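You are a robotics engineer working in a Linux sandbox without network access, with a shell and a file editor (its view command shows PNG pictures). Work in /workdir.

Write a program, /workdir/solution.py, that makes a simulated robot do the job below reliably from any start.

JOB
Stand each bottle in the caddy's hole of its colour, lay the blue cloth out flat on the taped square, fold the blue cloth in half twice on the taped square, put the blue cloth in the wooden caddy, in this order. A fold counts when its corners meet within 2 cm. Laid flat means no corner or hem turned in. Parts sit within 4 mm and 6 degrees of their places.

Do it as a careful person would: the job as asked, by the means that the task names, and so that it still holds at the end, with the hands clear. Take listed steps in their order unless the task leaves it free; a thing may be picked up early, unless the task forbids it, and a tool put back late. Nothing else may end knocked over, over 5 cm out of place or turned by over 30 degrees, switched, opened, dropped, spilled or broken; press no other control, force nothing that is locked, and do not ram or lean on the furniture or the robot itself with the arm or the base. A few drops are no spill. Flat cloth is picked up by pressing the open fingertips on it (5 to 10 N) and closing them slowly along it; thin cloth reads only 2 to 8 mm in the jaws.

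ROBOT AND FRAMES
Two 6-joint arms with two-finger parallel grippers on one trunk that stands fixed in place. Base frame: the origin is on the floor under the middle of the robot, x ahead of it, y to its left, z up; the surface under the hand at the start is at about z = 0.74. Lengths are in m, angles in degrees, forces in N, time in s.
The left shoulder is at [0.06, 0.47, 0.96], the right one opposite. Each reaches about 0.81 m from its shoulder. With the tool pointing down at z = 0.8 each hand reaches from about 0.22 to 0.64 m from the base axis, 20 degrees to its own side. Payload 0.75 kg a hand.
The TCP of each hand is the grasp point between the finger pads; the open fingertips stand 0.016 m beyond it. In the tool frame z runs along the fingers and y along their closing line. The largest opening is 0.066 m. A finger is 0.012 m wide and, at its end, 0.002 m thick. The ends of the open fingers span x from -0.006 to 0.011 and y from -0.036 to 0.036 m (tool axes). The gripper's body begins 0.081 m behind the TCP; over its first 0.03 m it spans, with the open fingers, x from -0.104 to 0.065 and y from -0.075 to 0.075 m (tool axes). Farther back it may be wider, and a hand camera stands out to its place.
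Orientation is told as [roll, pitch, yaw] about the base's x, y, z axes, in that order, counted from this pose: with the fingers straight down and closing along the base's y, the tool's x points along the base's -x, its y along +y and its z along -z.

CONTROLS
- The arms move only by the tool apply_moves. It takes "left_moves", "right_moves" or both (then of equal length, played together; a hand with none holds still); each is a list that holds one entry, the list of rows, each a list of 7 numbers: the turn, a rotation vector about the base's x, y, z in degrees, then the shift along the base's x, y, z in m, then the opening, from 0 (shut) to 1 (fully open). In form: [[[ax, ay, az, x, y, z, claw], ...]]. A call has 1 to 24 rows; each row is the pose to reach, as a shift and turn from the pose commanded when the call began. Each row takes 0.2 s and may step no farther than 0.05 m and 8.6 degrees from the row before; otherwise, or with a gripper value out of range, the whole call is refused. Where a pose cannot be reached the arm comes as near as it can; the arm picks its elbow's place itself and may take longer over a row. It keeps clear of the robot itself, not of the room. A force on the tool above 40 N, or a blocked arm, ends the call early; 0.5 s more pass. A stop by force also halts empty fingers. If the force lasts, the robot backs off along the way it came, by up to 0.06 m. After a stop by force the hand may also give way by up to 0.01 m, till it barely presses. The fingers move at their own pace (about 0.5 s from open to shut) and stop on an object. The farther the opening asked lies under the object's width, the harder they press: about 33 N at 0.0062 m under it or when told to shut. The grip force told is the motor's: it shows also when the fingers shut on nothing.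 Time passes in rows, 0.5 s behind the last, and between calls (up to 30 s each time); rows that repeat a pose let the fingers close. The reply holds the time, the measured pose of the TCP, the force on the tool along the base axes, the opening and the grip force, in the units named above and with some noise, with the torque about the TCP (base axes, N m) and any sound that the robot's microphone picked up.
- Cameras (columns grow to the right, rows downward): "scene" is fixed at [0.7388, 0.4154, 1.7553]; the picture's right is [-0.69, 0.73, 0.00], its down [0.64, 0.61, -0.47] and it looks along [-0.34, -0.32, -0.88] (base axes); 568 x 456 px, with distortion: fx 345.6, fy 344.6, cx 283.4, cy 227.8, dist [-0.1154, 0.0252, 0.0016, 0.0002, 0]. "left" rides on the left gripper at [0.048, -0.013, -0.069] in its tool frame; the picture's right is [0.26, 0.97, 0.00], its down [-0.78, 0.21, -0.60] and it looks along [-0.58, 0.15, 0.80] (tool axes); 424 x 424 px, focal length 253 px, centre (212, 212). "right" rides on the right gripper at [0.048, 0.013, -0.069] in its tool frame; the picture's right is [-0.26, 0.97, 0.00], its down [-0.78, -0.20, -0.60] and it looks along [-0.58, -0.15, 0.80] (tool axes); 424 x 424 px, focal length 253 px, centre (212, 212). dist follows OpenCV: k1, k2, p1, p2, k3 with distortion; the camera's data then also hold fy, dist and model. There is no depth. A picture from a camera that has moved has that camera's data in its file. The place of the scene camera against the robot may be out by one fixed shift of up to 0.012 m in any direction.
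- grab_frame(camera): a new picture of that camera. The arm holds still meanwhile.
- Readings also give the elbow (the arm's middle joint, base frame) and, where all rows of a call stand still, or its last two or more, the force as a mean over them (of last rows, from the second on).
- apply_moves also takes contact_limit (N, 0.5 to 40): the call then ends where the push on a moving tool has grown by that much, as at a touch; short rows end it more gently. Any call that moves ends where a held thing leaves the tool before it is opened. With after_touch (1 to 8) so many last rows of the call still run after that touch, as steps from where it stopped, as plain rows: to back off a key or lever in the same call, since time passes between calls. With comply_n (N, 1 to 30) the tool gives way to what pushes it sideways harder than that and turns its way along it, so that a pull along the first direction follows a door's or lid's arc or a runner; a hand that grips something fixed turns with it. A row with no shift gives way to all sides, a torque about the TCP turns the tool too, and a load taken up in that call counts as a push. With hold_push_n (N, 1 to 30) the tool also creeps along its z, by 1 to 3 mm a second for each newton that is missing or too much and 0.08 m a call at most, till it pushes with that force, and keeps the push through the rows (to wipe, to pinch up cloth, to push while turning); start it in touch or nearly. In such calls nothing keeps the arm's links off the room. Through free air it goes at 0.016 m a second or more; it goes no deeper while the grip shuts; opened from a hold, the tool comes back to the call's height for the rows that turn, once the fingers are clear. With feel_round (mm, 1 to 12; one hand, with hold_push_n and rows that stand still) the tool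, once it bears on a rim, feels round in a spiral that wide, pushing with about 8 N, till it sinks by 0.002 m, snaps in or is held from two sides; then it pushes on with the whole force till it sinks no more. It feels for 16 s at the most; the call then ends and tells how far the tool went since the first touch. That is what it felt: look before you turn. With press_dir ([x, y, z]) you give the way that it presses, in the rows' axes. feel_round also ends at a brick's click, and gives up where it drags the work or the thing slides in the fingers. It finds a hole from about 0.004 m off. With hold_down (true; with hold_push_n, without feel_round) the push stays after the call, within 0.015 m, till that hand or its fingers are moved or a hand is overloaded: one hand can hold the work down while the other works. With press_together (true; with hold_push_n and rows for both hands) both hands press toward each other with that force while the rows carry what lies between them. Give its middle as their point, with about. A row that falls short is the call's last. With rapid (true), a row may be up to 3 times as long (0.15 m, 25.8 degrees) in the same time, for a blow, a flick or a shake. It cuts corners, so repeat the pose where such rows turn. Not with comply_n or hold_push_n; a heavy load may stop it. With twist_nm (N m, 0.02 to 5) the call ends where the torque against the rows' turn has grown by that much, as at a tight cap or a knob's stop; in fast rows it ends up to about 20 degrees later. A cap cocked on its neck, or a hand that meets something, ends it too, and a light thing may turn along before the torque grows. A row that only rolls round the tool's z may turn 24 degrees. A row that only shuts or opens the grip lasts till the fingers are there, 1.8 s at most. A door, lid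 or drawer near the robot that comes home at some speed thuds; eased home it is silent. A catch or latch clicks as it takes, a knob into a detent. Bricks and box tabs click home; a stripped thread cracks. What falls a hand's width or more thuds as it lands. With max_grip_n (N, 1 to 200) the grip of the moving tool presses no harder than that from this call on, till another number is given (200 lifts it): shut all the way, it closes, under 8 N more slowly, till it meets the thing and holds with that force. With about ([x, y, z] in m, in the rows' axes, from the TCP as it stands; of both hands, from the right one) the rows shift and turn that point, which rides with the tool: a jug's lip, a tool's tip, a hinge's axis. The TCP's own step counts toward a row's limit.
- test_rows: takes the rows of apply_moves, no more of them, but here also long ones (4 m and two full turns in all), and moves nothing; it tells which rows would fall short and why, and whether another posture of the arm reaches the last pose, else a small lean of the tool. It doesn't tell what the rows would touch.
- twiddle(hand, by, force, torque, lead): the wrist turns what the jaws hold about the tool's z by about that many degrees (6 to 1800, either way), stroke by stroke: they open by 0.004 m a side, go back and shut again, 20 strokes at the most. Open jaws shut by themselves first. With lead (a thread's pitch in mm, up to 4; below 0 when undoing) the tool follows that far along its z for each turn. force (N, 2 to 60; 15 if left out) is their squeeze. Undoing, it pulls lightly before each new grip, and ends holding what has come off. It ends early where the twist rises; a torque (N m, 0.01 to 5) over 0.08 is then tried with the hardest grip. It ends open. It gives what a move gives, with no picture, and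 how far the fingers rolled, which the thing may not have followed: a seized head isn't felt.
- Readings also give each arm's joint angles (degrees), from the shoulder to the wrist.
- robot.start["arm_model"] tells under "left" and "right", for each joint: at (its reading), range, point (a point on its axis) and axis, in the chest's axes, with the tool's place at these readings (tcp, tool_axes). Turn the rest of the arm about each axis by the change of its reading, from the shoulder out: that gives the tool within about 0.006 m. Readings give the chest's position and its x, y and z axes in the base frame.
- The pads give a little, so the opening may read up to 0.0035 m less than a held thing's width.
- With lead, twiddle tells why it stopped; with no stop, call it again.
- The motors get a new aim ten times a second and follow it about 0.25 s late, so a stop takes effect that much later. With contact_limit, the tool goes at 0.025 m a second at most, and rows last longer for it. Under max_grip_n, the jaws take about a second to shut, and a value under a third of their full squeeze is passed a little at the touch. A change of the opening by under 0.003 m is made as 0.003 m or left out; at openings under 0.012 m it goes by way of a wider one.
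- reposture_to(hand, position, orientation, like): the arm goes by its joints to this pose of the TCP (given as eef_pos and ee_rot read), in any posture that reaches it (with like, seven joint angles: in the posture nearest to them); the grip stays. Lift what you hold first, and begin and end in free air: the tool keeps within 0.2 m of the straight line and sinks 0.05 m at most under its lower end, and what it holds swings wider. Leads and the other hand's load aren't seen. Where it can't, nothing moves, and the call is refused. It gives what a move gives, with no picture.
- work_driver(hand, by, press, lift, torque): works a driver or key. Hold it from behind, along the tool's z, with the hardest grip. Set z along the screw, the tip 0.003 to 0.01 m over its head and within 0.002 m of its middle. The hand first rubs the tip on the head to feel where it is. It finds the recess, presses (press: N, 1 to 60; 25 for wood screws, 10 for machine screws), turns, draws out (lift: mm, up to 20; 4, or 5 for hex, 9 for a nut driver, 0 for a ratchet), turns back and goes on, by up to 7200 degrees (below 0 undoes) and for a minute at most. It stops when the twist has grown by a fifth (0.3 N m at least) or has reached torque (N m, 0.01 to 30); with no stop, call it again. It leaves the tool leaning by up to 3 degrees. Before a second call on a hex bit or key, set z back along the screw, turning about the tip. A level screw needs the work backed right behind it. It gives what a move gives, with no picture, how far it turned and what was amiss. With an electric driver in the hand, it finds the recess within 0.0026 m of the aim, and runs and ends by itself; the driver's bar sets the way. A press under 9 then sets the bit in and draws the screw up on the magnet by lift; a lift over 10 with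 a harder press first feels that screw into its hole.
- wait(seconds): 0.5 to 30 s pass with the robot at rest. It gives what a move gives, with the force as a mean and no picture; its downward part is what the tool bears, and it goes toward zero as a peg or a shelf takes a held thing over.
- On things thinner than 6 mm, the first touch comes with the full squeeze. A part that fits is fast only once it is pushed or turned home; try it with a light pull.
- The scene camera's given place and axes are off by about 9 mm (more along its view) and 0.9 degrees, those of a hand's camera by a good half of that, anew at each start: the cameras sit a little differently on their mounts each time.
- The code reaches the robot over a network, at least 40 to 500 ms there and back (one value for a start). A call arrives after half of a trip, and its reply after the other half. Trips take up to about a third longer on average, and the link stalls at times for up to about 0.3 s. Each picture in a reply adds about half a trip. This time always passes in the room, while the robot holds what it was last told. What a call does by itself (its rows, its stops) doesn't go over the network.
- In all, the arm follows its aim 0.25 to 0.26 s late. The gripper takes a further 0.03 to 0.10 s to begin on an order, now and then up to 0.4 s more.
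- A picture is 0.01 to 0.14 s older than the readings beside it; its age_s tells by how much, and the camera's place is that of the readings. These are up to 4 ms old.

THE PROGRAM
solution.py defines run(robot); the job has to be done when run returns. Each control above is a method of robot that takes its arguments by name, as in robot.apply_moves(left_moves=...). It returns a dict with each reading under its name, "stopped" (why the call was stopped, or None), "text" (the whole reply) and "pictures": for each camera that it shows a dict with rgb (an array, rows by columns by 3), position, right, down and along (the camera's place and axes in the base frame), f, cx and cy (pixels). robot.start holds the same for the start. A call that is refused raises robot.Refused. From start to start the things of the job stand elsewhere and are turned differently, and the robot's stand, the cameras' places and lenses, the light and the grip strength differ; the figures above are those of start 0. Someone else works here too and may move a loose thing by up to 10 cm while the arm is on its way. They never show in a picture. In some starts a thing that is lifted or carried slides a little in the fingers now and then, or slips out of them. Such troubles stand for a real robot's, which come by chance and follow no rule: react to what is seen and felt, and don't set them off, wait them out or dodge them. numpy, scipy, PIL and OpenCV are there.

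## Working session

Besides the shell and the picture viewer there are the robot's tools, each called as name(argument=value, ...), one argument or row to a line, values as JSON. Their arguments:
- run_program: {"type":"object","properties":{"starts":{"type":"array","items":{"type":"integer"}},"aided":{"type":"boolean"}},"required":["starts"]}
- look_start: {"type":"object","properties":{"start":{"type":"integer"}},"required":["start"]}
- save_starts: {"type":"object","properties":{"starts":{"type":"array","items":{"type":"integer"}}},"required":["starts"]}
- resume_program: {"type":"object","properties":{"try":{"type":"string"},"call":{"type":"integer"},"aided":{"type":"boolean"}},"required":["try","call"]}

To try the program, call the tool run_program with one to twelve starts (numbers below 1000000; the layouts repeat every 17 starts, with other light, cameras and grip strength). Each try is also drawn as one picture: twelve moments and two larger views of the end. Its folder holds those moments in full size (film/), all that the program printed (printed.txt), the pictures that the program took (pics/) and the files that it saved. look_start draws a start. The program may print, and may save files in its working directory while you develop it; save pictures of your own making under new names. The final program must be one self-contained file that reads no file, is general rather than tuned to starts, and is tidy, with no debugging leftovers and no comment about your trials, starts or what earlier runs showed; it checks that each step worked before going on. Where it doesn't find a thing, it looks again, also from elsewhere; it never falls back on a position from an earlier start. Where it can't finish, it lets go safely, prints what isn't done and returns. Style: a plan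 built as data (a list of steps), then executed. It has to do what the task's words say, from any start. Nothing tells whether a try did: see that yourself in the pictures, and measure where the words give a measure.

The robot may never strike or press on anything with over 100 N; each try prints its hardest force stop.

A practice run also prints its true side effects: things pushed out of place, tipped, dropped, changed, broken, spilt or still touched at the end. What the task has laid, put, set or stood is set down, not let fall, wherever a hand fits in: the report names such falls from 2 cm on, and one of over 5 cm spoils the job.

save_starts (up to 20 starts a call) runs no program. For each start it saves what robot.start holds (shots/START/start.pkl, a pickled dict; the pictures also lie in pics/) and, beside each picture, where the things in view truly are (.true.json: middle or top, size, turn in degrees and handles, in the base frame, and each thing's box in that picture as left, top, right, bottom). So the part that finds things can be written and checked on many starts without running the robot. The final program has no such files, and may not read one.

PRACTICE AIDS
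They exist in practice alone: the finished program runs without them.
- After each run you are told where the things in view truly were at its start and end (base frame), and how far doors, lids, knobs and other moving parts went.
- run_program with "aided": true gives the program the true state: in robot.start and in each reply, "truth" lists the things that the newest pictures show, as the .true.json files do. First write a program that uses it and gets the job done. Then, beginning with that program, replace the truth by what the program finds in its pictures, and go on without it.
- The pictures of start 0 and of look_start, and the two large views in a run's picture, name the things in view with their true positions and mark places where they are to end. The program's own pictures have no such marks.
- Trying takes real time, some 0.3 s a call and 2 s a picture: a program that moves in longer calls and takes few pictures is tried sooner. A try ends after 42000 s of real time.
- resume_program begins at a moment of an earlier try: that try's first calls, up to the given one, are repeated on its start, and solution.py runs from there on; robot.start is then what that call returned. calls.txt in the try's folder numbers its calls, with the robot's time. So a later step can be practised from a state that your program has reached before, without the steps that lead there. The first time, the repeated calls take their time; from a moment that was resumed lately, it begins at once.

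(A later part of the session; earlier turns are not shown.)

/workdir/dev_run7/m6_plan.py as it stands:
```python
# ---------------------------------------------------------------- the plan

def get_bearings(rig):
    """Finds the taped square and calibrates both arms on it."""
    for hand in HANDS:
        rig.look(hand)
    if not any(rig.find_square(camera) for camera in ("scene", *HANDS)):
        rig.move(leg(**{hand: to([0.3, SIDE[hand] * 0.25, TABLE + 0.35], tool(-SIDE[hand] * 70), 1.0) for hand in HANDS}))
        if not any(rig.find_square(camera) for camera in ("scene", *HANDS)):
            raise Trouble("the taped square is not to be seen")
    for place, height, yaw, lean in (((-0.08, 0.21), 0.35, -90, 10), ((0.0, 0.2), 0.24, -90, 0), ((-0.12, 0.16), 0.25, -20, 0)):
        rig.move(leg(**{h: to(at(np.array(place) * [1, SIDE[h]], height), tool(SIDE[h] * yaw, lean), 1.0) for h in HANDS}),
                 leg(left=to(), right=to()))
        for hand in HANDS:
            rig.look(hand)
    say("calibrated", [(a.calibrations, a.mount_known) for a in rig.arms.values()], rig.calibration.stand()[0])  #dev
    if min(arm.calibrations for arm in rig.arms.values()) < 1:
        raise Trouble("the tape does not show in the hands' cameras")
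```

View /workdir/tmp/ends057.png

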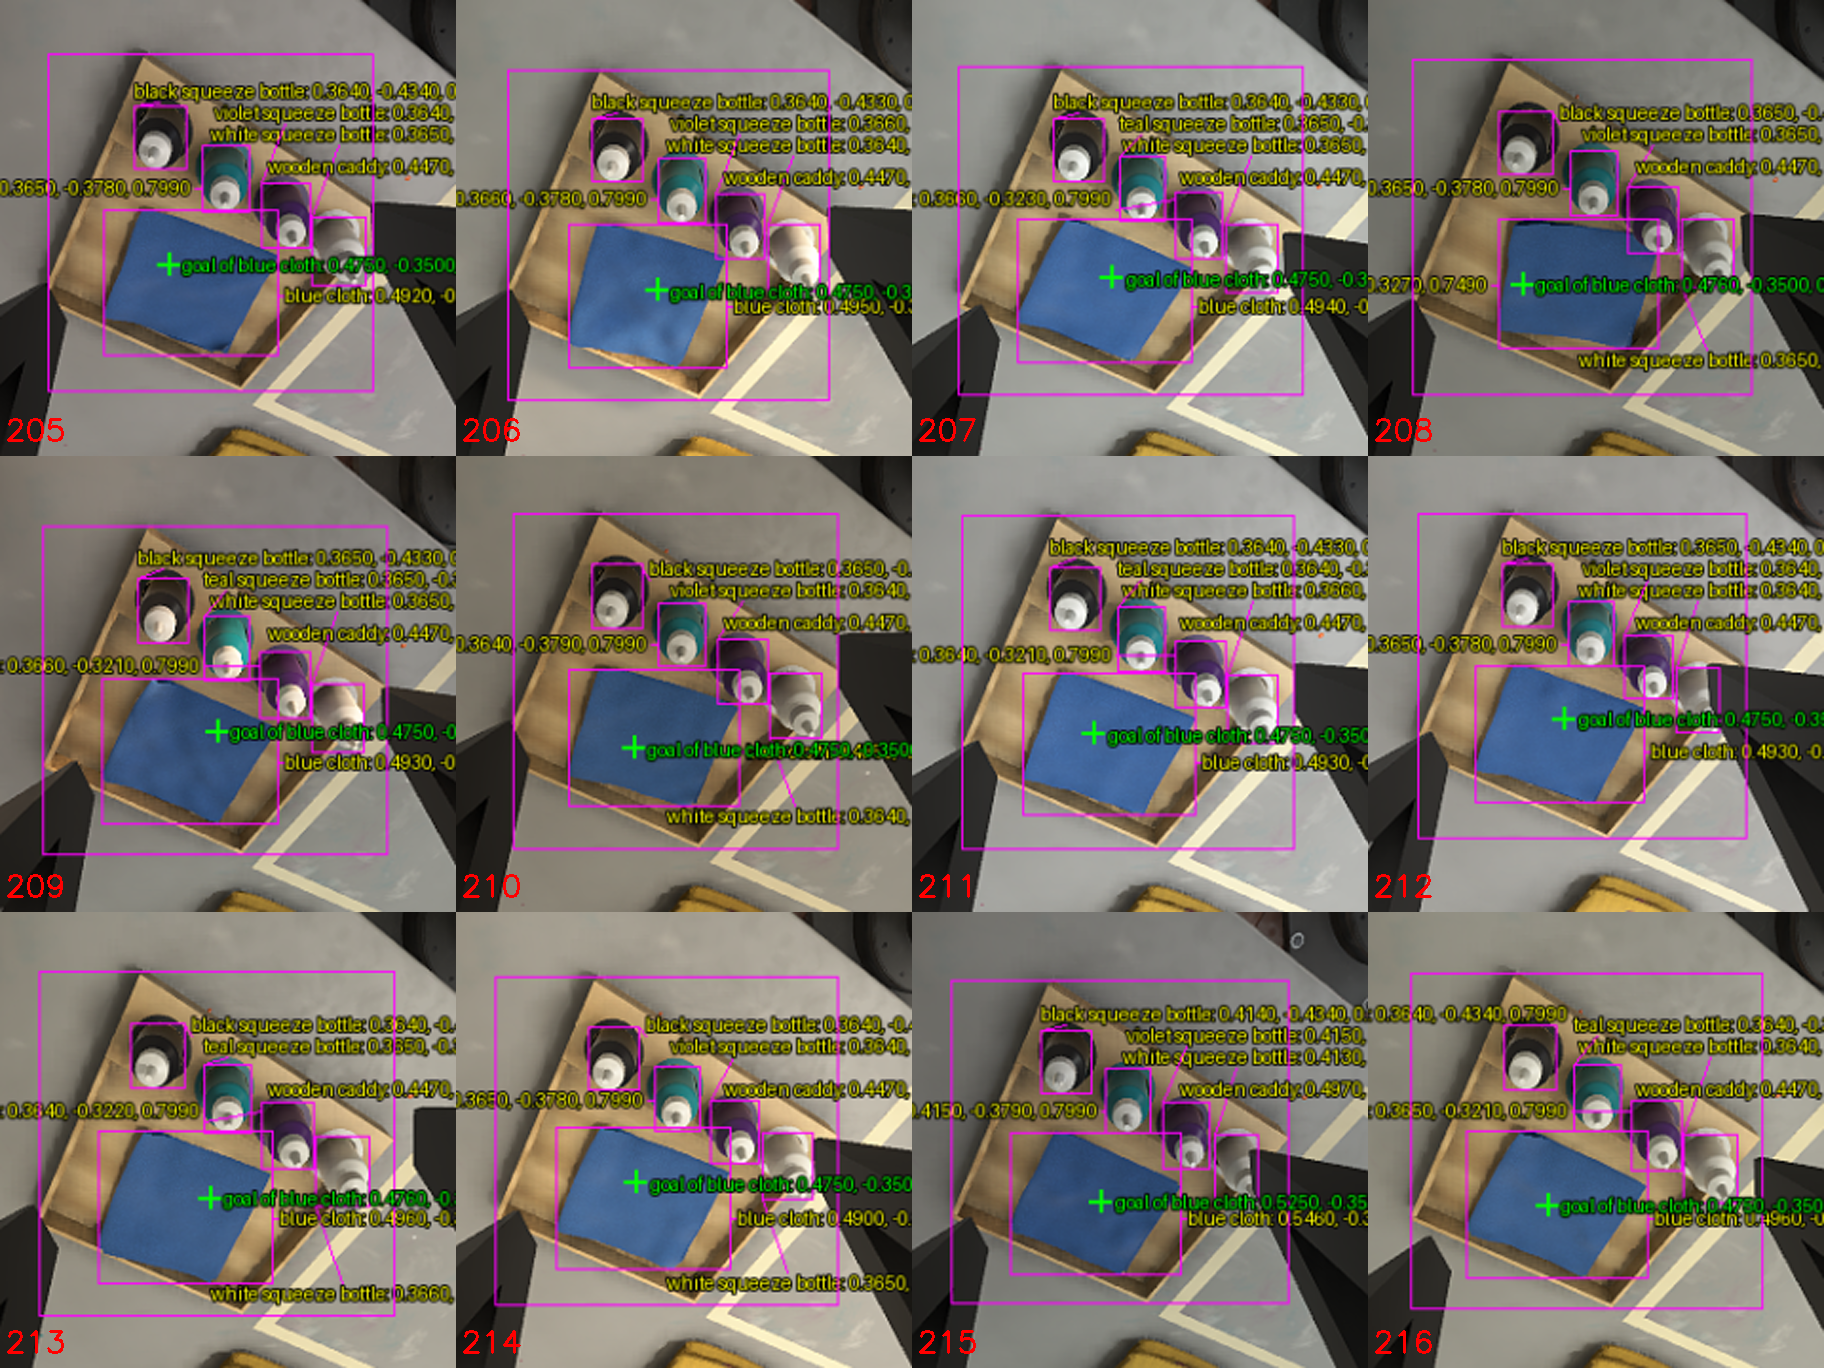

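View /workdir/tmp/films057.png

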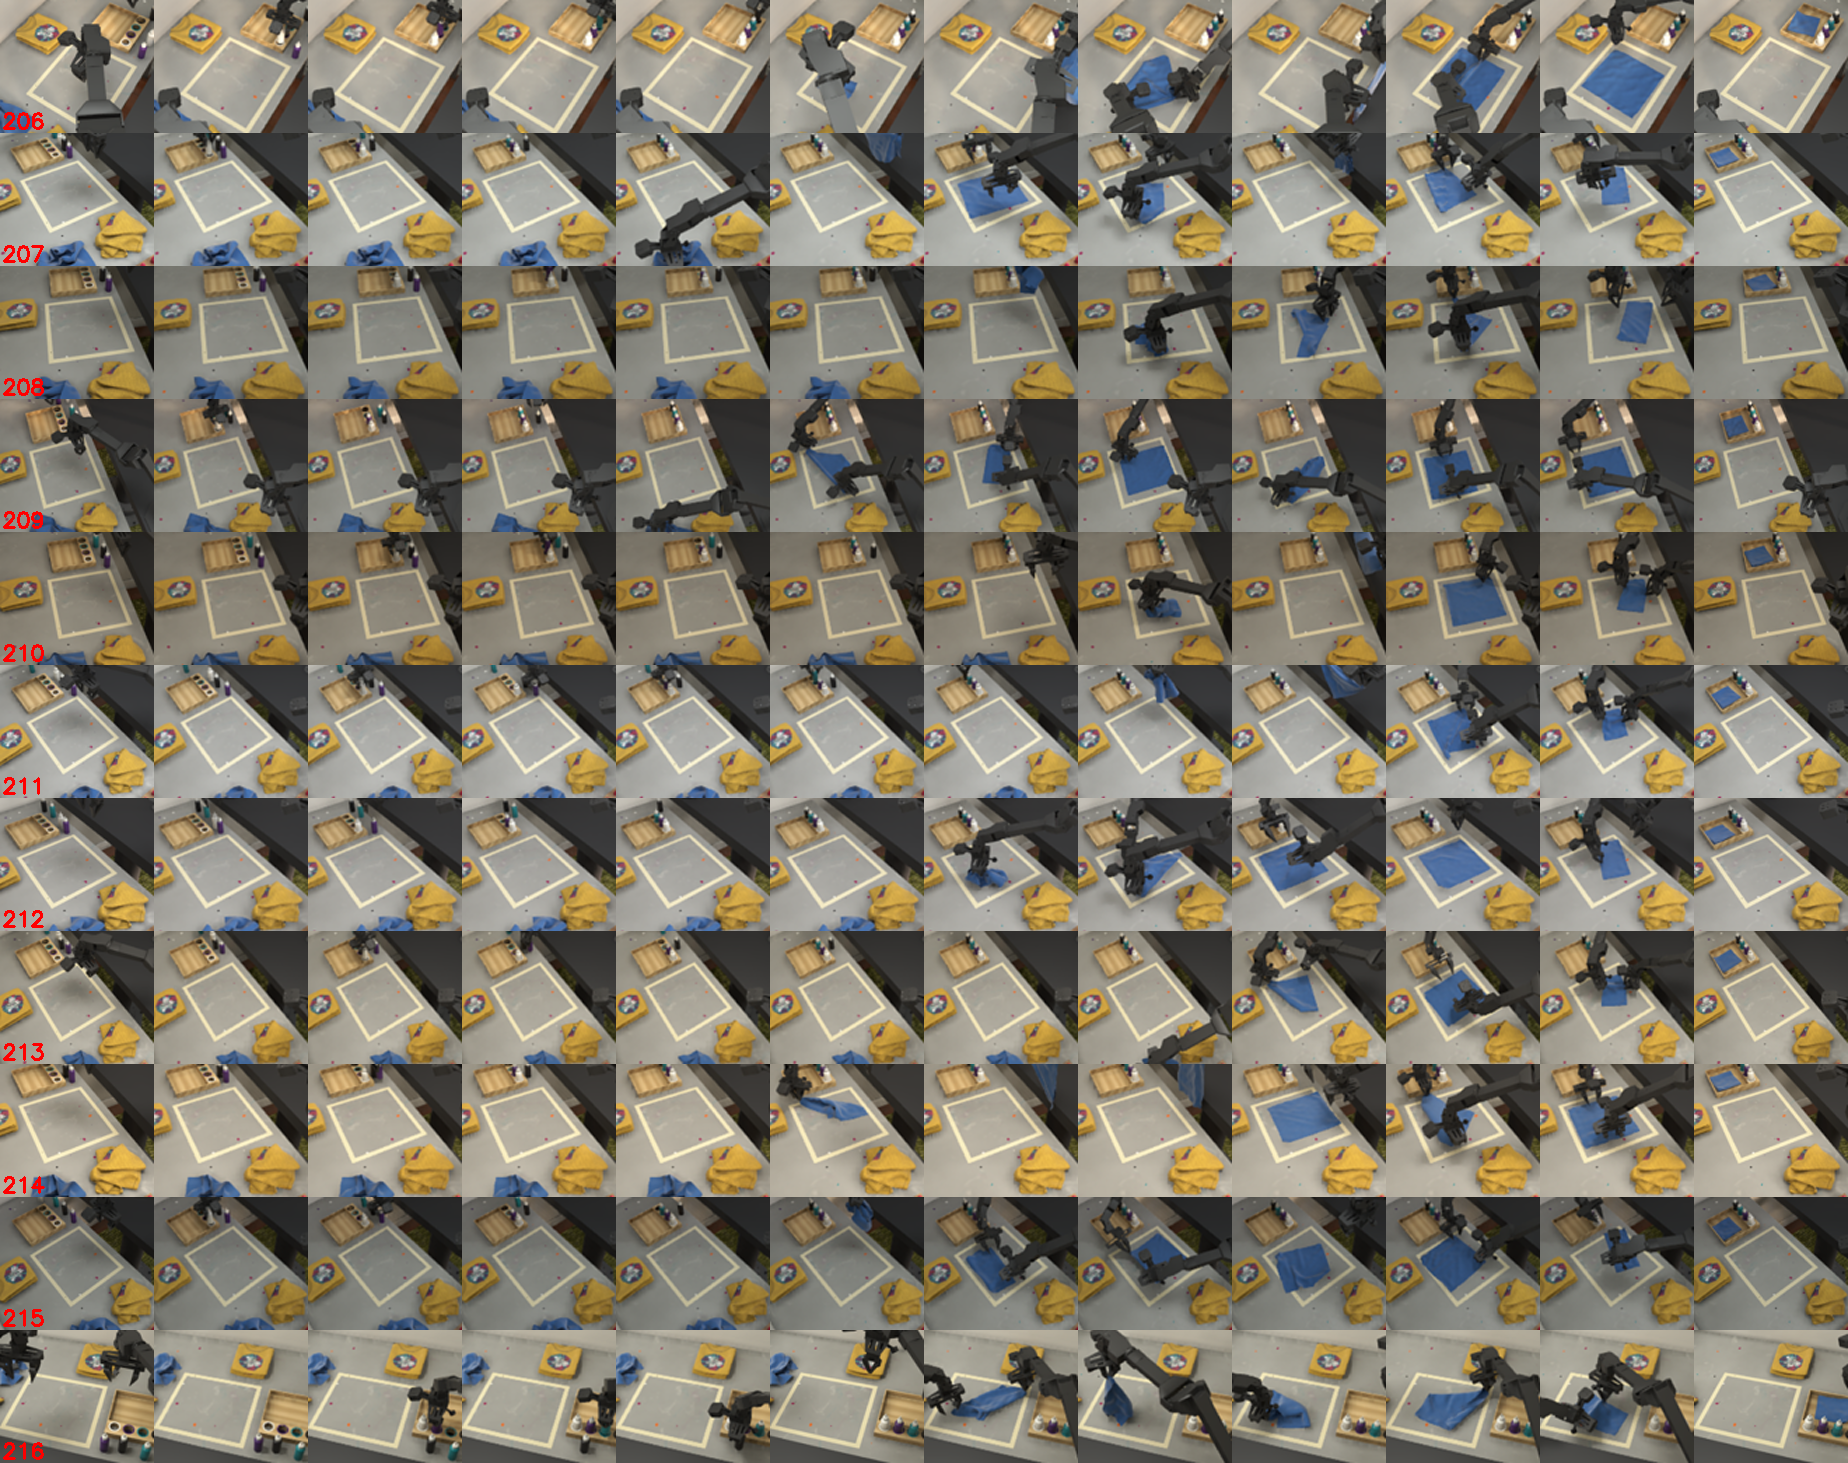

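```bash
cd /workdir/dev; cat dl.py; cat t113.py; cat t125.py; ls -la ../runs/05[156]_*/log.pkl ../runs/041_*/log.pkl | awk '{print $5,$9}' | tr '\n' ' '
```

```text
"""offline helpers: load logged views, make sheets"""
import pickle,sys,glob,os
os.chdir('/workdir/dev')
for _p in sorted(glob.glob('m[0-9]_*.py')): exec(compile(open(_p).read(),_p,'exec'))
from sheet import sheet
def say(*a):
    if VERBOSE: print(*a)
VERBOSE=bool(os.environ.get('V'))
np.set_printoptions(suppress=True,linewidth=200,precision=4)
def load(run,start): return pickle.load(open(f'/workdir/runs/{int(run):03d}_start{start}/log.pkl','rb'))
def starts(run): return sorted(int(d.split('start')[-1]) for d in glob.glob(f'/workdir/runs/{int(run):03d}_start*'))
def view_of(e):
    v=View.__new__(View); v.__dict__.update(e['view']); v.rgb=cv2.imdecode(e['jpg'],1)
    v.log=np.log(cv2.GaussianBlur(v.rgb.astype(np.float32),(0,0),0.7)+4)
    v.clear=np.unpackbits(e['clear'])[:v.rgb.shape[0]*v.rgb.shape[1]].reshape(v.rgb.shape[:2]).astype(np.float32); return v
def corners(e):
    c=e['truth'].get('blue cloth'); return None if c is None else np.array(c['own_corners'])-e['origin']
def plan_image(v,half=0.26,cell=0.0013,centre=(0,0),h=0.003):
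    g=np.arange(half,-half,-cell); P=at(np.stack(np.meshgrid(g+centre[0],g+centre[1],indexing='ij'),-1),h)
    return v.sample(v.rgb,P), (lambda p:(int((half+centre[1]-p[1])/cell),int((half+centre[0]-p[0])/cell)))
def draw(e,mode='raw',label='',marks=True):
    v=view_of(e); c=corners(e)
    if mode=='plan':
        im,px=plan_image(v); pts=[] if c is None else [px(v.hit(v.project(p),0.003)) for p in c]
    else:
        im=v.rgb; pts=[] if c is None else [tuple(int(x) for x in np.clip(v.project(p),-999,999)) for p in c]
    im=np.ascontiguousarray(im[...,::-1])
    if marks:
        for i,p in enumerate(pts): cv2.circle(im,p,3,[(0,0,255),(0,255,0),(0,255,255),(255,0,255)][i],1)
    if mode=='raw' and e['cam']!='scene': im=np.ascontiguousarray(im[::-1,::-1]) if False else im
    if mode=='zoom' and c is not None:
        m=np.mean(pts,0).astype(int); r=90 if e['cam']=='scene' else 150
        im=cv2.resize(cv2.getRectSubPix(im,(2*r,2*r),(float(m[0]),float(m[1]))),(400,400),interpolation=cv2.INTER_CUBIC)
    cv2.putText(im,f"{label} {e['n']} {e['tag']}",(4,22),0,0.7,(0,0,255),2); return im
def draw_outline(es,label='',half=0.26,cell=0.0013,centre=(0,0),o=None):
    vs=[view_of(e) for e in es]; o=o or Outline(vs); im,px=plan_image(vs[0],half,cell,centre); im=np.ascontiguousarray(im[...,::-1])
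    if len(vs)>1:
        im2=plan_image(vs[1],half,cell,centre)[0][...,::-1]; g=np.arange(half,-half,-cell); P=at(np.stack(np.meshgrid(g+centre[0],g+centre[1],indexing='ij'),-1))
        bad=vs[0].sample(vs[0].clear,P)<0.99; im[bad]=im2[bad]
    if o.found:
        for p,t in zip(o.points[::2],o.true_edge[::2]): cv2.circle(im,px(p),0,(255,255,255) if t else (0,0,255))
        for v in o.vertices:
            cv2.line(im,px(v.place),px(v.place+0.015*v.outward),(0,255,255),1); cv2.putText(im,f"{v.angle:.0f}/{v.unlike_corner:.1f}",px(v.place+0.03*v.outward+[0,0.03]),0,0.42,(0,255,255),1)
    c=corners(es[0])
    if c is not None:
        for i,p in enumerate(c): cv2.circle(im,px(p),3,[(0,0,255),(0,255,0),(0,160,255),(255,0,255)][i],1)
    cv2.putText(im,f"{label} {es[0]['n']} {es[0]['tag']}",(4,18),0,0.6,(0,0,255),2); return im
def save(ims,cols,size,name='sheet'): cv2.imwrite(f'/workdir/tmp/{name}.png',sheet(ims,cols,size))
if __name__=='__main__':
    # dl.py RUN starts|all tag[:mode],tag[:mode] cols size
    run=sys.argv[1]; ss=starts(run) if sys.argv[2]=='all' else sys.argv[2].split(','); ims=[]
    for s in ss:
        L=load(run,s)
        for t in sys.argv[3].split(','):
            t,_,mode=t.partition(':'); es=[e for e in L if t=='all' or e['tag']==t or (t.endswith('*') and e['tag'].startswith(t[:-1]))]
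            ims+=[draw(e,mode or 'raw',f's{s}') for e in es] or [np.zeros((9,9,3),np.uint8)]
    save(ims,int(sys.argv[4]),int(sys.argv[5]))
from dl import *
from scipy.spatial.distance import pdist
import re
rows=[]
for r in sys.argv[1].split(','):
  for s in starts(r):
    L=load(r,s); txt=open(f'/workdir/runs/{int(r):03d}_start{s}/out.txt').read()
    ks=[i for i,e in enumerate(L) if e['tag']=='surveyl']; f1=[int(x) for x in re.findall(r'\[(\d+) t=[\d.]+\] FOLD 1',txt)]
    for n in [int(x) for x in re.findall(r'\[(\d+) t=[\d.]+\] FOLD 2',txt)]:
        k0=[i for i in ks if L[i]['n']<=max(m for m in f1 if m<n)][-1]; kh=[i for i in ks if L[i]['n']<=n][-1]; k1=[i for i in ks if L[i]['n']>n]
        if not k1: continue
        k1=k1[0]; C=corners(L[k1])
        if pdist(C).max()>0.09: continue
        O=lambda k:Outline([view_of(L[k]),view_of(L[k+1])])
        f,h,o=O(k0),O(kh),O(k1); J=lambda A:str(np.round(np.array(A)*1000).astype(int).tolist()).replace(', ',',')
        ex=o.sides-f.sides[::-1]/2
        low=[e for e in L[k1:k1+4] if e['tag']=='lowr']; flaw=round(o.flaw(3,view_of(low[0]))*1000) if low else None
        rows.append((round(pdist(C).max()*1000),round(pdist(C[:,:2]).max()*1000),r,s,n,'z',round((C[:,2].max()-TABLE)*1000),flaw,'half',J(h.sides-f.sides/[2,1]),J([h.gaps.max()]),round(h.area/h.sides.prod(),3),'| q',J(ex),J(o.gaps),round(o.area/o.sides.prod(),3),'area',round(o.area/f.area*400,1),round(o.skew)))
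for x in sorted(rows): print(*x)
from dl import *
R=[]
for run in sys.argv[1].split(','):
  for s in starts(run):
    L=load(run,s); flat=CLOTH
    for a,b in zip(L,L[1:]):
        if 'surveyr' in (a['tag'],b['tag']) and 'surveyl' in (a['tag'],b['tag']):
            T=corners(b)
            if T is not None and np.sort(cdist(T,T).ravel())[4]>0.23 and b['truth']['blue cloth'].get('lies_open',0)>0.93: fl=(a,b)
        if {a['tag'],b['tag']}=={'end','end2'}:
            T=corners(b)
            if T[:,1].max()>-0.2: continue
            flat=Outline([view_of(x) for x in fl]).sides
            o=Outline([view_of(a),view_of(b)],(0.043,-0.35),0.2,CADDY_FLOOR+LAYER)
            if not o.found: continue
            ex=np.sort(o.sides)-np.sort(flat/2)
            R.append((round(cdist(T,T).max()*1000),run,s,b['n'],(ex*1000).round(1).tolist(),round(o.area/o.sides.prod(),3),(o.gaps*1000).round().astype(int).tolist(),((T[:,2]-TABLE)*1000).round().astype(int).tolist()))
for r in sorted(R): print(*r)
21136522 ../runs/041_start88/log.pkl 18873351 ../runs/041_start89/log.pkl 17806564 ../runs/041_start90/log.pkl 15481138 ../runs/041_start91/log.pkl 15870523 ../runs/041_start92/log.pkl 17515992 ../runs/041_start93/log.pkl 17140636 ../runs/041_start94/log.pkl 21269132 ../runs/041_start95/log.pkl 15531724 ../runs/041_start96/log.pkl 18786091 ../runs/041_start97/log.pkl 16646694 ../runs/041_start98/log.pkl 17407987 ../runs/041_start99/log.pkl 17471211 ../runs/051_start100/log.pkl 19644437 ../runs/051_start101/log.pkl 16436949 ../runs/051_start102/log.pkl 18842181 ../runs/051_start103/log.pkl 17416821 ../runs/051_start104/log.pkl 25010381 ../runs/051_start105/log.pkl 17631993 ../runs/051_start106/log.pkl 21265699 ../runs/051_start107/log.pkl 21561478 ../runs/051_start108/log.pkl 19886319 ../runs/051_start109/log.pkl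 17698158 ../runs/051_start110/log.pkl 21738665 ../runs/051_start113/log.pkl 19105893 ../runs/055_start114/log.pkl 18521381 ../runs/055_start115/log.pkl 20712200 ../runs/055_start116/log.pkl 23558185 ../runs/055_start117/log.pkl 19412446 ../runs/055_start118/log.pkl 21302678 ../runs/055_start119/log.pkl 19535051 ../runs/055_start120/log.pkl 17910978 ../runs/055_start121/log.pkl 16828815 ../runs/055_start122/log.pkl 18029169 ../runs/055_start123/log.pkl 20073881 ../runs/055_start124/log.pkl 21319645 ../runs/055_start130/log.pkl 17729347 ../runs/056_start125/log.pkl 16569261 ../runs/056_start126/log.pkl 13089525 ../runs/056_start127/log.pkl 13392057 ../runs/056_start128/log.pkl 22545011 ../runs/056_start129/log.pkl 18480700 ../runs/056_start131/log.pkl 13779967 ../runs/056_start132/log.pkl 14923486 ../runs/056_start133/log.pkl 14757820 ../runs/056_start134/log.pkl 16190039 ../runs/056_start135/log.pkl 16130183 ../runs/056_start136/log.pkl 21496902 ../runs/056_start137/log.pkl 
```

```bash
cd /workdir; cmp solution.py final_v1.py && echo same; wc -l solution.py; python3 -m py_compile solution.py && echo compiles; ls; grep -nE "open\(|pickle|truth|#dev|np\.load|imread|imwrite" solution.py | head
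```

```text
same
2189 solution.py
compiles
__pycache__
dev
dev_final1
dev_run26
dev_run28
dev_run32
dev_run33
dev_run34
dev_run35
dev_run40
dev_run41
dev_run50
dev_run54
dev_run55
dev_run56
dev_run7
dev_run8
final_v1.py
pics
runs
shots
solution.py
start0
tmp
```

```bash
cd /workdir; ls -d */ ; ls runs 2>/dev/null | tail -5
```

```text
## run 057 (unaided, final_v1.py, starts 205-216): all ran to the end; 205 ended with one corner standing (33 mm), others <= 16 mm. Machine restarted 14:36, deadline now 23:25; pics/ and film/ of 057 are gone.
__pycache__/
dev/
dev_final1/
dev_run26/
dev_run28/
dev_run32/
dev_run33/
dev_run34/
dev_run35/
dev_run40/
dev_run41/
dev_run50/
dev_run54/
dev_run55/
dev_run56/
dev_run7/
dev_run8/
pics/
runs/
shots/
start0/
tmp/
057_start212
057_start213
057_start214
057_start215
057_start216
```

```bash
cd /workdir; ls -la runs/057_start205 runs/057_start206; cat runs/057_start205/printed.txt 2>/dev/null | tail -30; ls runs | sed 's/_start.*//' | sort | uniq -c | tail -12; df -h . | tail -1; nproc
```

```text
runs/057_start205:
total 1312
drwxr-xr-x   2 agent agent    4096 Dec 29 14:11 .
drwxr-xr-x 237 agent agent   12288 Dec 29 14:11 ..
-rw-r--r--   1 agent agent   13563 Jan  1  1970 calls.txt
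-rw-r--r--   1 agent agent 1191915 Jan  1  1970 film.png
-rw-r--r--   1 agent agent      88 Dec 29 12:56 printed.txt
-rw-r--r--   1 agent agent  113053 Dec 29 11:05 solution.py

runs/057_start206:
total 1304
drwxr-xr-x   2 agent agent    4096 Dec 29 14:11 .
drwxr-xr-x 237 agent agent   12288 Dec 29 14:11 ..
-rw-r--r--   1 agent agent   12987 Jan  1  1970 calls.txt
-rw-r--r--   1 agent agent 1180433 Jan  1  1970 film.png
-rw-r--r--   1 agent agent      88 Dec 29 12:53 printed.txt
-rw-r--r--   1 agent agent  113053 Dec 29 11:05 solution.py
stand each bottle in its hole: the white bottle may have been moved
All steps are done.
      1 046
      1 047
      1 048
      1 049
      1 050
     12 051
      1 052
      1 053
      1 054
     12 055
     12 056
     12 057
/dev/vda        252G  5.6G   76G   7% /
2
```

```bash
cd /workdir/dev; wc -l m*.py; cat m6_plan.py; cat m3_see_cloth.py
```

```text
   730 m1_core.py
   329 m2_see_bottles.py
   141 m3_see_cloth.py
   273 m4_bottles.py
   697 m5_cloth.py
    65 m6_plan.py
    83 mock.py
  2318 total
# ---------------------------------------------------------------- the plan

class Step(NamedTuple):
    """One part of the job. act is repeated till is_done sees its result; set_free tidies up after a mishap."""

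    name: str
    is_done: Callable
    act: Callable
    set_free: Callable
    tries: int
    # Whether the step can only begin on what the one before it has left.
    builds_on_last: bool = False


def make_plan(rig):
    bottles = Bottles(rig)
    cloth = Cloth(rig, bottles)
    return [
        Step("find the taped square", rig.has_bearings, rig.get_bearings, rig.rest, 3),
        Step("stand each bottle in its hole", bottles.all_stand, bottles.stand_next, bottles.set_free, 20),
        Step("lay the cloth flat on the square", cloth.is_flat, cloth.flatten, cloth.set_free, 60),
        Step("fold the cloth in half", cloth.is_halved, cloth.fold_once, cloth.set_free, 18, True),
        Step("fold the cloth in half again", cloth.is_quartered, cloth.fold_twice, cloth.set_free, 30, True),
        Step("put the cloth in the caddy", cloth.is_stowed, cloth.stow, cloth.set_free, 12, True),
        Step("take the hands clear", rig.is_resting, rig.rest, rig.rest, 2),
    ]


def execute(plan, mishaps, in_time):
    """Works through the plan, going back where an earlier result is lost; gives the steps left undone."""
    index, tries = 0, [0] * len(plan)
    while index < len(plan):
        step = plan[index]
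        try:
            if step.is_done():
                say("DONE", step.name); SPY.save()  #dev
                index += 1
                continue
            if step.builds_on_last and not plan[index - 1].is_done():
                index -= 1
                continue
            if tries[index] >= step.tries or not in_time():
                break
            step.act()
        except mishaps as mishap:
            print(f"{step.name}: {mishap}")
            say("MISHAP", step.name, mishap)  #dev
            for _ in range(3):
                with suppress(*mishaps):
                    step.set_free()
                    break
        tries[index] += 1
        if tries[index] > step.tries:
            break
    return plan[index:]


def run(robot):
    # A ValueError comes of a picture that allows no fit.
    rig, mishaps = Rig(robot), (Trouble, robot.Refused, ValueError)
    undone = execute(make_plan(rig), mishaps, lambda: rig.time < TIME_LIMIT)
    if undone:
        with suppress(*mishaps):
            rig.rest()
    print("Not done: " + "; ".join(step.name for step in undone) if undone else "All steps are done.")
# ---------------------------------------------------------------- seeing the cloth

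CLOTH = np.array([0.256, 0.274])
HEAP_AREA, STRIDE, LAYER = 0.006, 0.002, 0.002


def blueness(view):
    """Per pixel: about 1 on the blue cloth, 0 or less on the table and the other things."""
    red, green, blue = np.moveaxis(view.log - view.grey, -1, 0)
    return np.minimum(blue - red, 2.6 * (blue - green))


def side_of(points):
    """The line through a stretch of outline, its direction from first to last, and how much it wavers."""
    line = fit_line(points)
    way = np.array([line[1], -line[0]])
    return line, way * np.sign(way @ (points[-1] - points[0]) + 1e-12), float(np.std(points @ line[:2]))


class Vertex:
    """A pointed place of an outline, with the ways along its two sides."""

    def __init__(self, points, index):
        self.index = index
        sides = [side_of(points[(index + sign * np.arange(3, 18)) % len(points)]) for sign in (-1, 1)]
        self.ways = np.array([side[1] for side in sides])
        self.angle = (heading(self.ways[0]) - heading(self.ways[1])) % 360
        self.outward = -along(heading(self.ways[1]) + self.angle / 2)
        self.apex = crossing(sides[0][0], sides[1][0])
        self.blunt = float(np.linalg.norm(points - self.apex, axis=1).min())
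        self.waver = sides[0][2] + sides[1][2]
        self.place = self.apex if self.blunt < 0.005 else points[index]

    @property
    def unlike_corner(self):
        """Below about 2 for a corner of the cloth that lies free."""
        return abs(self.angle - 88) / 15 + max(0.0, self.blunt - 0.0015) / 0.0015 + self.waver / 0.0012


class Outline:
    """The cloth's outline on the table, anticlockwise, as far as all the views agree on it."""

    def __init__(self, views, centre=(0.0, 0.0), reach=0.32, height=LAYER):
        cell = reach / 250
        run = np.arange(-250, 251) * cell
        places = at(np.asarray(centre)[:2] + np.stack(np.meshgrid(run, run), -1), height)
        blue = np.full(places.shape[:2], np.inf)
        for view in views:
            shade, clear = np.moveaxis(view.sample(np.dstack([blueness(view), view.clear]), places), -1, 0)
            blue = np.where(clear > 0.99, np.minimum(blue, shade), blue)
        unseen = np.isinf(blue)
        unseen[[0, -1]] = unseen[:, [0, -1]] = True
        mask = cv2.morphologyEx((~unseen & (blue > 0.27)).astype(np.uint8), cv2.MORPH_CLOSE, np.ones((3, 3), np.uint8))
        contours = cv2.findContours(mask, cv2.RETR_EXTERNAL, cv2.CHAIN_APPROX_NONE)[0]
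        contour = max(contours, key=cv2.contourArea, default=None)
        self.area = 0.0 if contour is None else cv2.contourArea(contour) * cell ** 2
        self.found, self.vertices = self.area > 0.0008, []
        if not self.found:
            return
        moments = cv2.moments(contour)
        self.centre = places[0, 0, :2] + cell * np.array([moments["m10"], moments["m01"]]) / moments["m00"]
        ring = gaussian_filter1d(contour[::-1, 0].astype(float), 0.0012 / cell, axis=0, mode="wrap")
        lengths = np.r_[0, np.cumsum(np.linalg.norm(np.diff(ring, axis=0), axis=1))] * cell
        ring = np.stack([np.interp(np.arange(0, lengths[-1], STRIDE), lengths, column) for column in ring.T], -1)
        self.points = places[0, 0, :2] + cell * ring
        self.true_edge = read_pixels(cv2.dilate(unseen.astype(np.float32), np.ones((5, 5), np.uint8)), ring) < 0.01
        back, on = np.roll(self.points, 10, 0) - self.points, np.roll(self.points, -10, 0) - self.points
        angles = np.degrees(np.arctan2(back[:, 1], back[:, 0]) - np.arctan2(on[:, 1], on[:, 0])) % 360
        pointed = (angles < 145) & (angles == minimum_filter1d(angles, 19, mode="wrap"))
        pointed &= minimum_filter1d(self.true_edge, 21, mode="wrap")
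        self.vertices = [Vertex(self.points, index) for index in np.flatnonzero(pointed)]

    def depth(self, place):
        """How far a place lies inside the outline; below zero outside it."""
        return cv2.pointPolygonTest(self.points.astype(np.float32) * 1000, tuple(1000 * float(x) for x in place[:2]), True) / 1000

    def hems(self):
        """(doubt, corner, corner) for the pairs of vertices that may be the two ends of one hem, anticlockwise."""
        found = []
        for first, second in permutations(self.vertices, 2):
            chord, length = second.place - first.place, dist(second.place, first.place)
            aims = abs(wrap(heading(first.ways[1]) - heading(chord))) + abs(wrap(heading(second.ways[0]) - heading(-chord)))
            stretch = np.roll(self.points, -first.index, 0)[:(second.index - first.index) % len(self.points) + 1]
            bulge = np.abs((stretch - first.place) @ along(heading(chord) - 90)).max()
            misfit = max(0.0, CLOTH[0] - length) / 0.02 + max(0.0, length - CLOTH[1]) / 0.005
            flaws = sorted(min(vertex.unlike_corner, 5.0) for vertex in (first, second))
            doubt = aims / 18 + min(bulge, 0.04) / 0.025 + misfit + flaws[0] / 1.5 + flaws[1] / 4
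            if doubt < 7.5:
                found.append((doubt, first, second))
        return found

    @cached_property
    def box(self):
        """The near right, far right, far left and near left corner of the smallest rectangle around the outline."""
        corners = cv2.boxPoints(cv2.minAreaRect(self.points.astype(np.float32) * 1000)).astype(float) / 1000
        return np.array(sorted(corners, key=lambda corner: (heading(corner - corners.mean(0)) + 180) % 360))

    @property
    def sides(self):
        """The box's length away from the robot, and across."""
        return np.linalg.norm(self.box[[1, 3]] - self.box[0], axis=1)

    @property
    def skew(self):
        return heading(self.box[1] - self.box[0])

    @property
    def gaps(self):
        """How far the box's corners lie off the cloth."""
        return np.array([-self.depth(corner) for corner in self.box])

    def apex(self, index):
        """Where the cloth's corner at that corner of the box would be if it lay flat, and the way it points."""
        offsets, lines = self.points - self.box[index], []
        ways = unit(self.box[[index - 1, index - 3]] - self.box[index])
        for way in ways:
            run, aside = offsets @ way, np.abs(offsets @ along(heading(way) + 90))
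            hem = self.points[(run > 0.04) & (run < 0.12) & (aside < 0.035)]
            if len(hem) < 10:
                return self.box[index], -unit(ways.sum(0))
            lines.append(fit_line(hem))
        return crossing(*lines), -unit(ways.sum(0))

    def flaw(self, index, view):
        """By how much the corner at that corner of the box is turned in or stands up. view: one from low across the cloth."""
        apex, outward = self.apex(index)
        blunt, low = max(0.0, -self.depth(apex)), Outline([view], apex, 0.1)
        if not low.found or not low.true_edge.any():
            return blunt
        beyond = ((low.points[low.true_edge] - apex) @ outward).max() + 0.6 * blunt
        return max(blunt, beyond * (view.p[2] - TABLE) / ((apex - view.p[:2]) @ outward) + LAYER)

    def is_spread(self, slack):
        """Whether the outline is as long and as wide as the whole cloth, and fills its box."""
        return (np.sort(self.sides) > CLOTH - slack).all() and self.area > (0.965 - 4 * slack) * self.sides.prod()

    def is_mostly_on_square(self):
        return self.area > HEAP_AREA and np.abs(self.centre).max() < SQUARE_HALF.min()

    def is_on_square(self):
        return (np.abs(self.points).max(0) < SQUARE_HALF + 0.005).all() and abs(self.skew) < 12
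```

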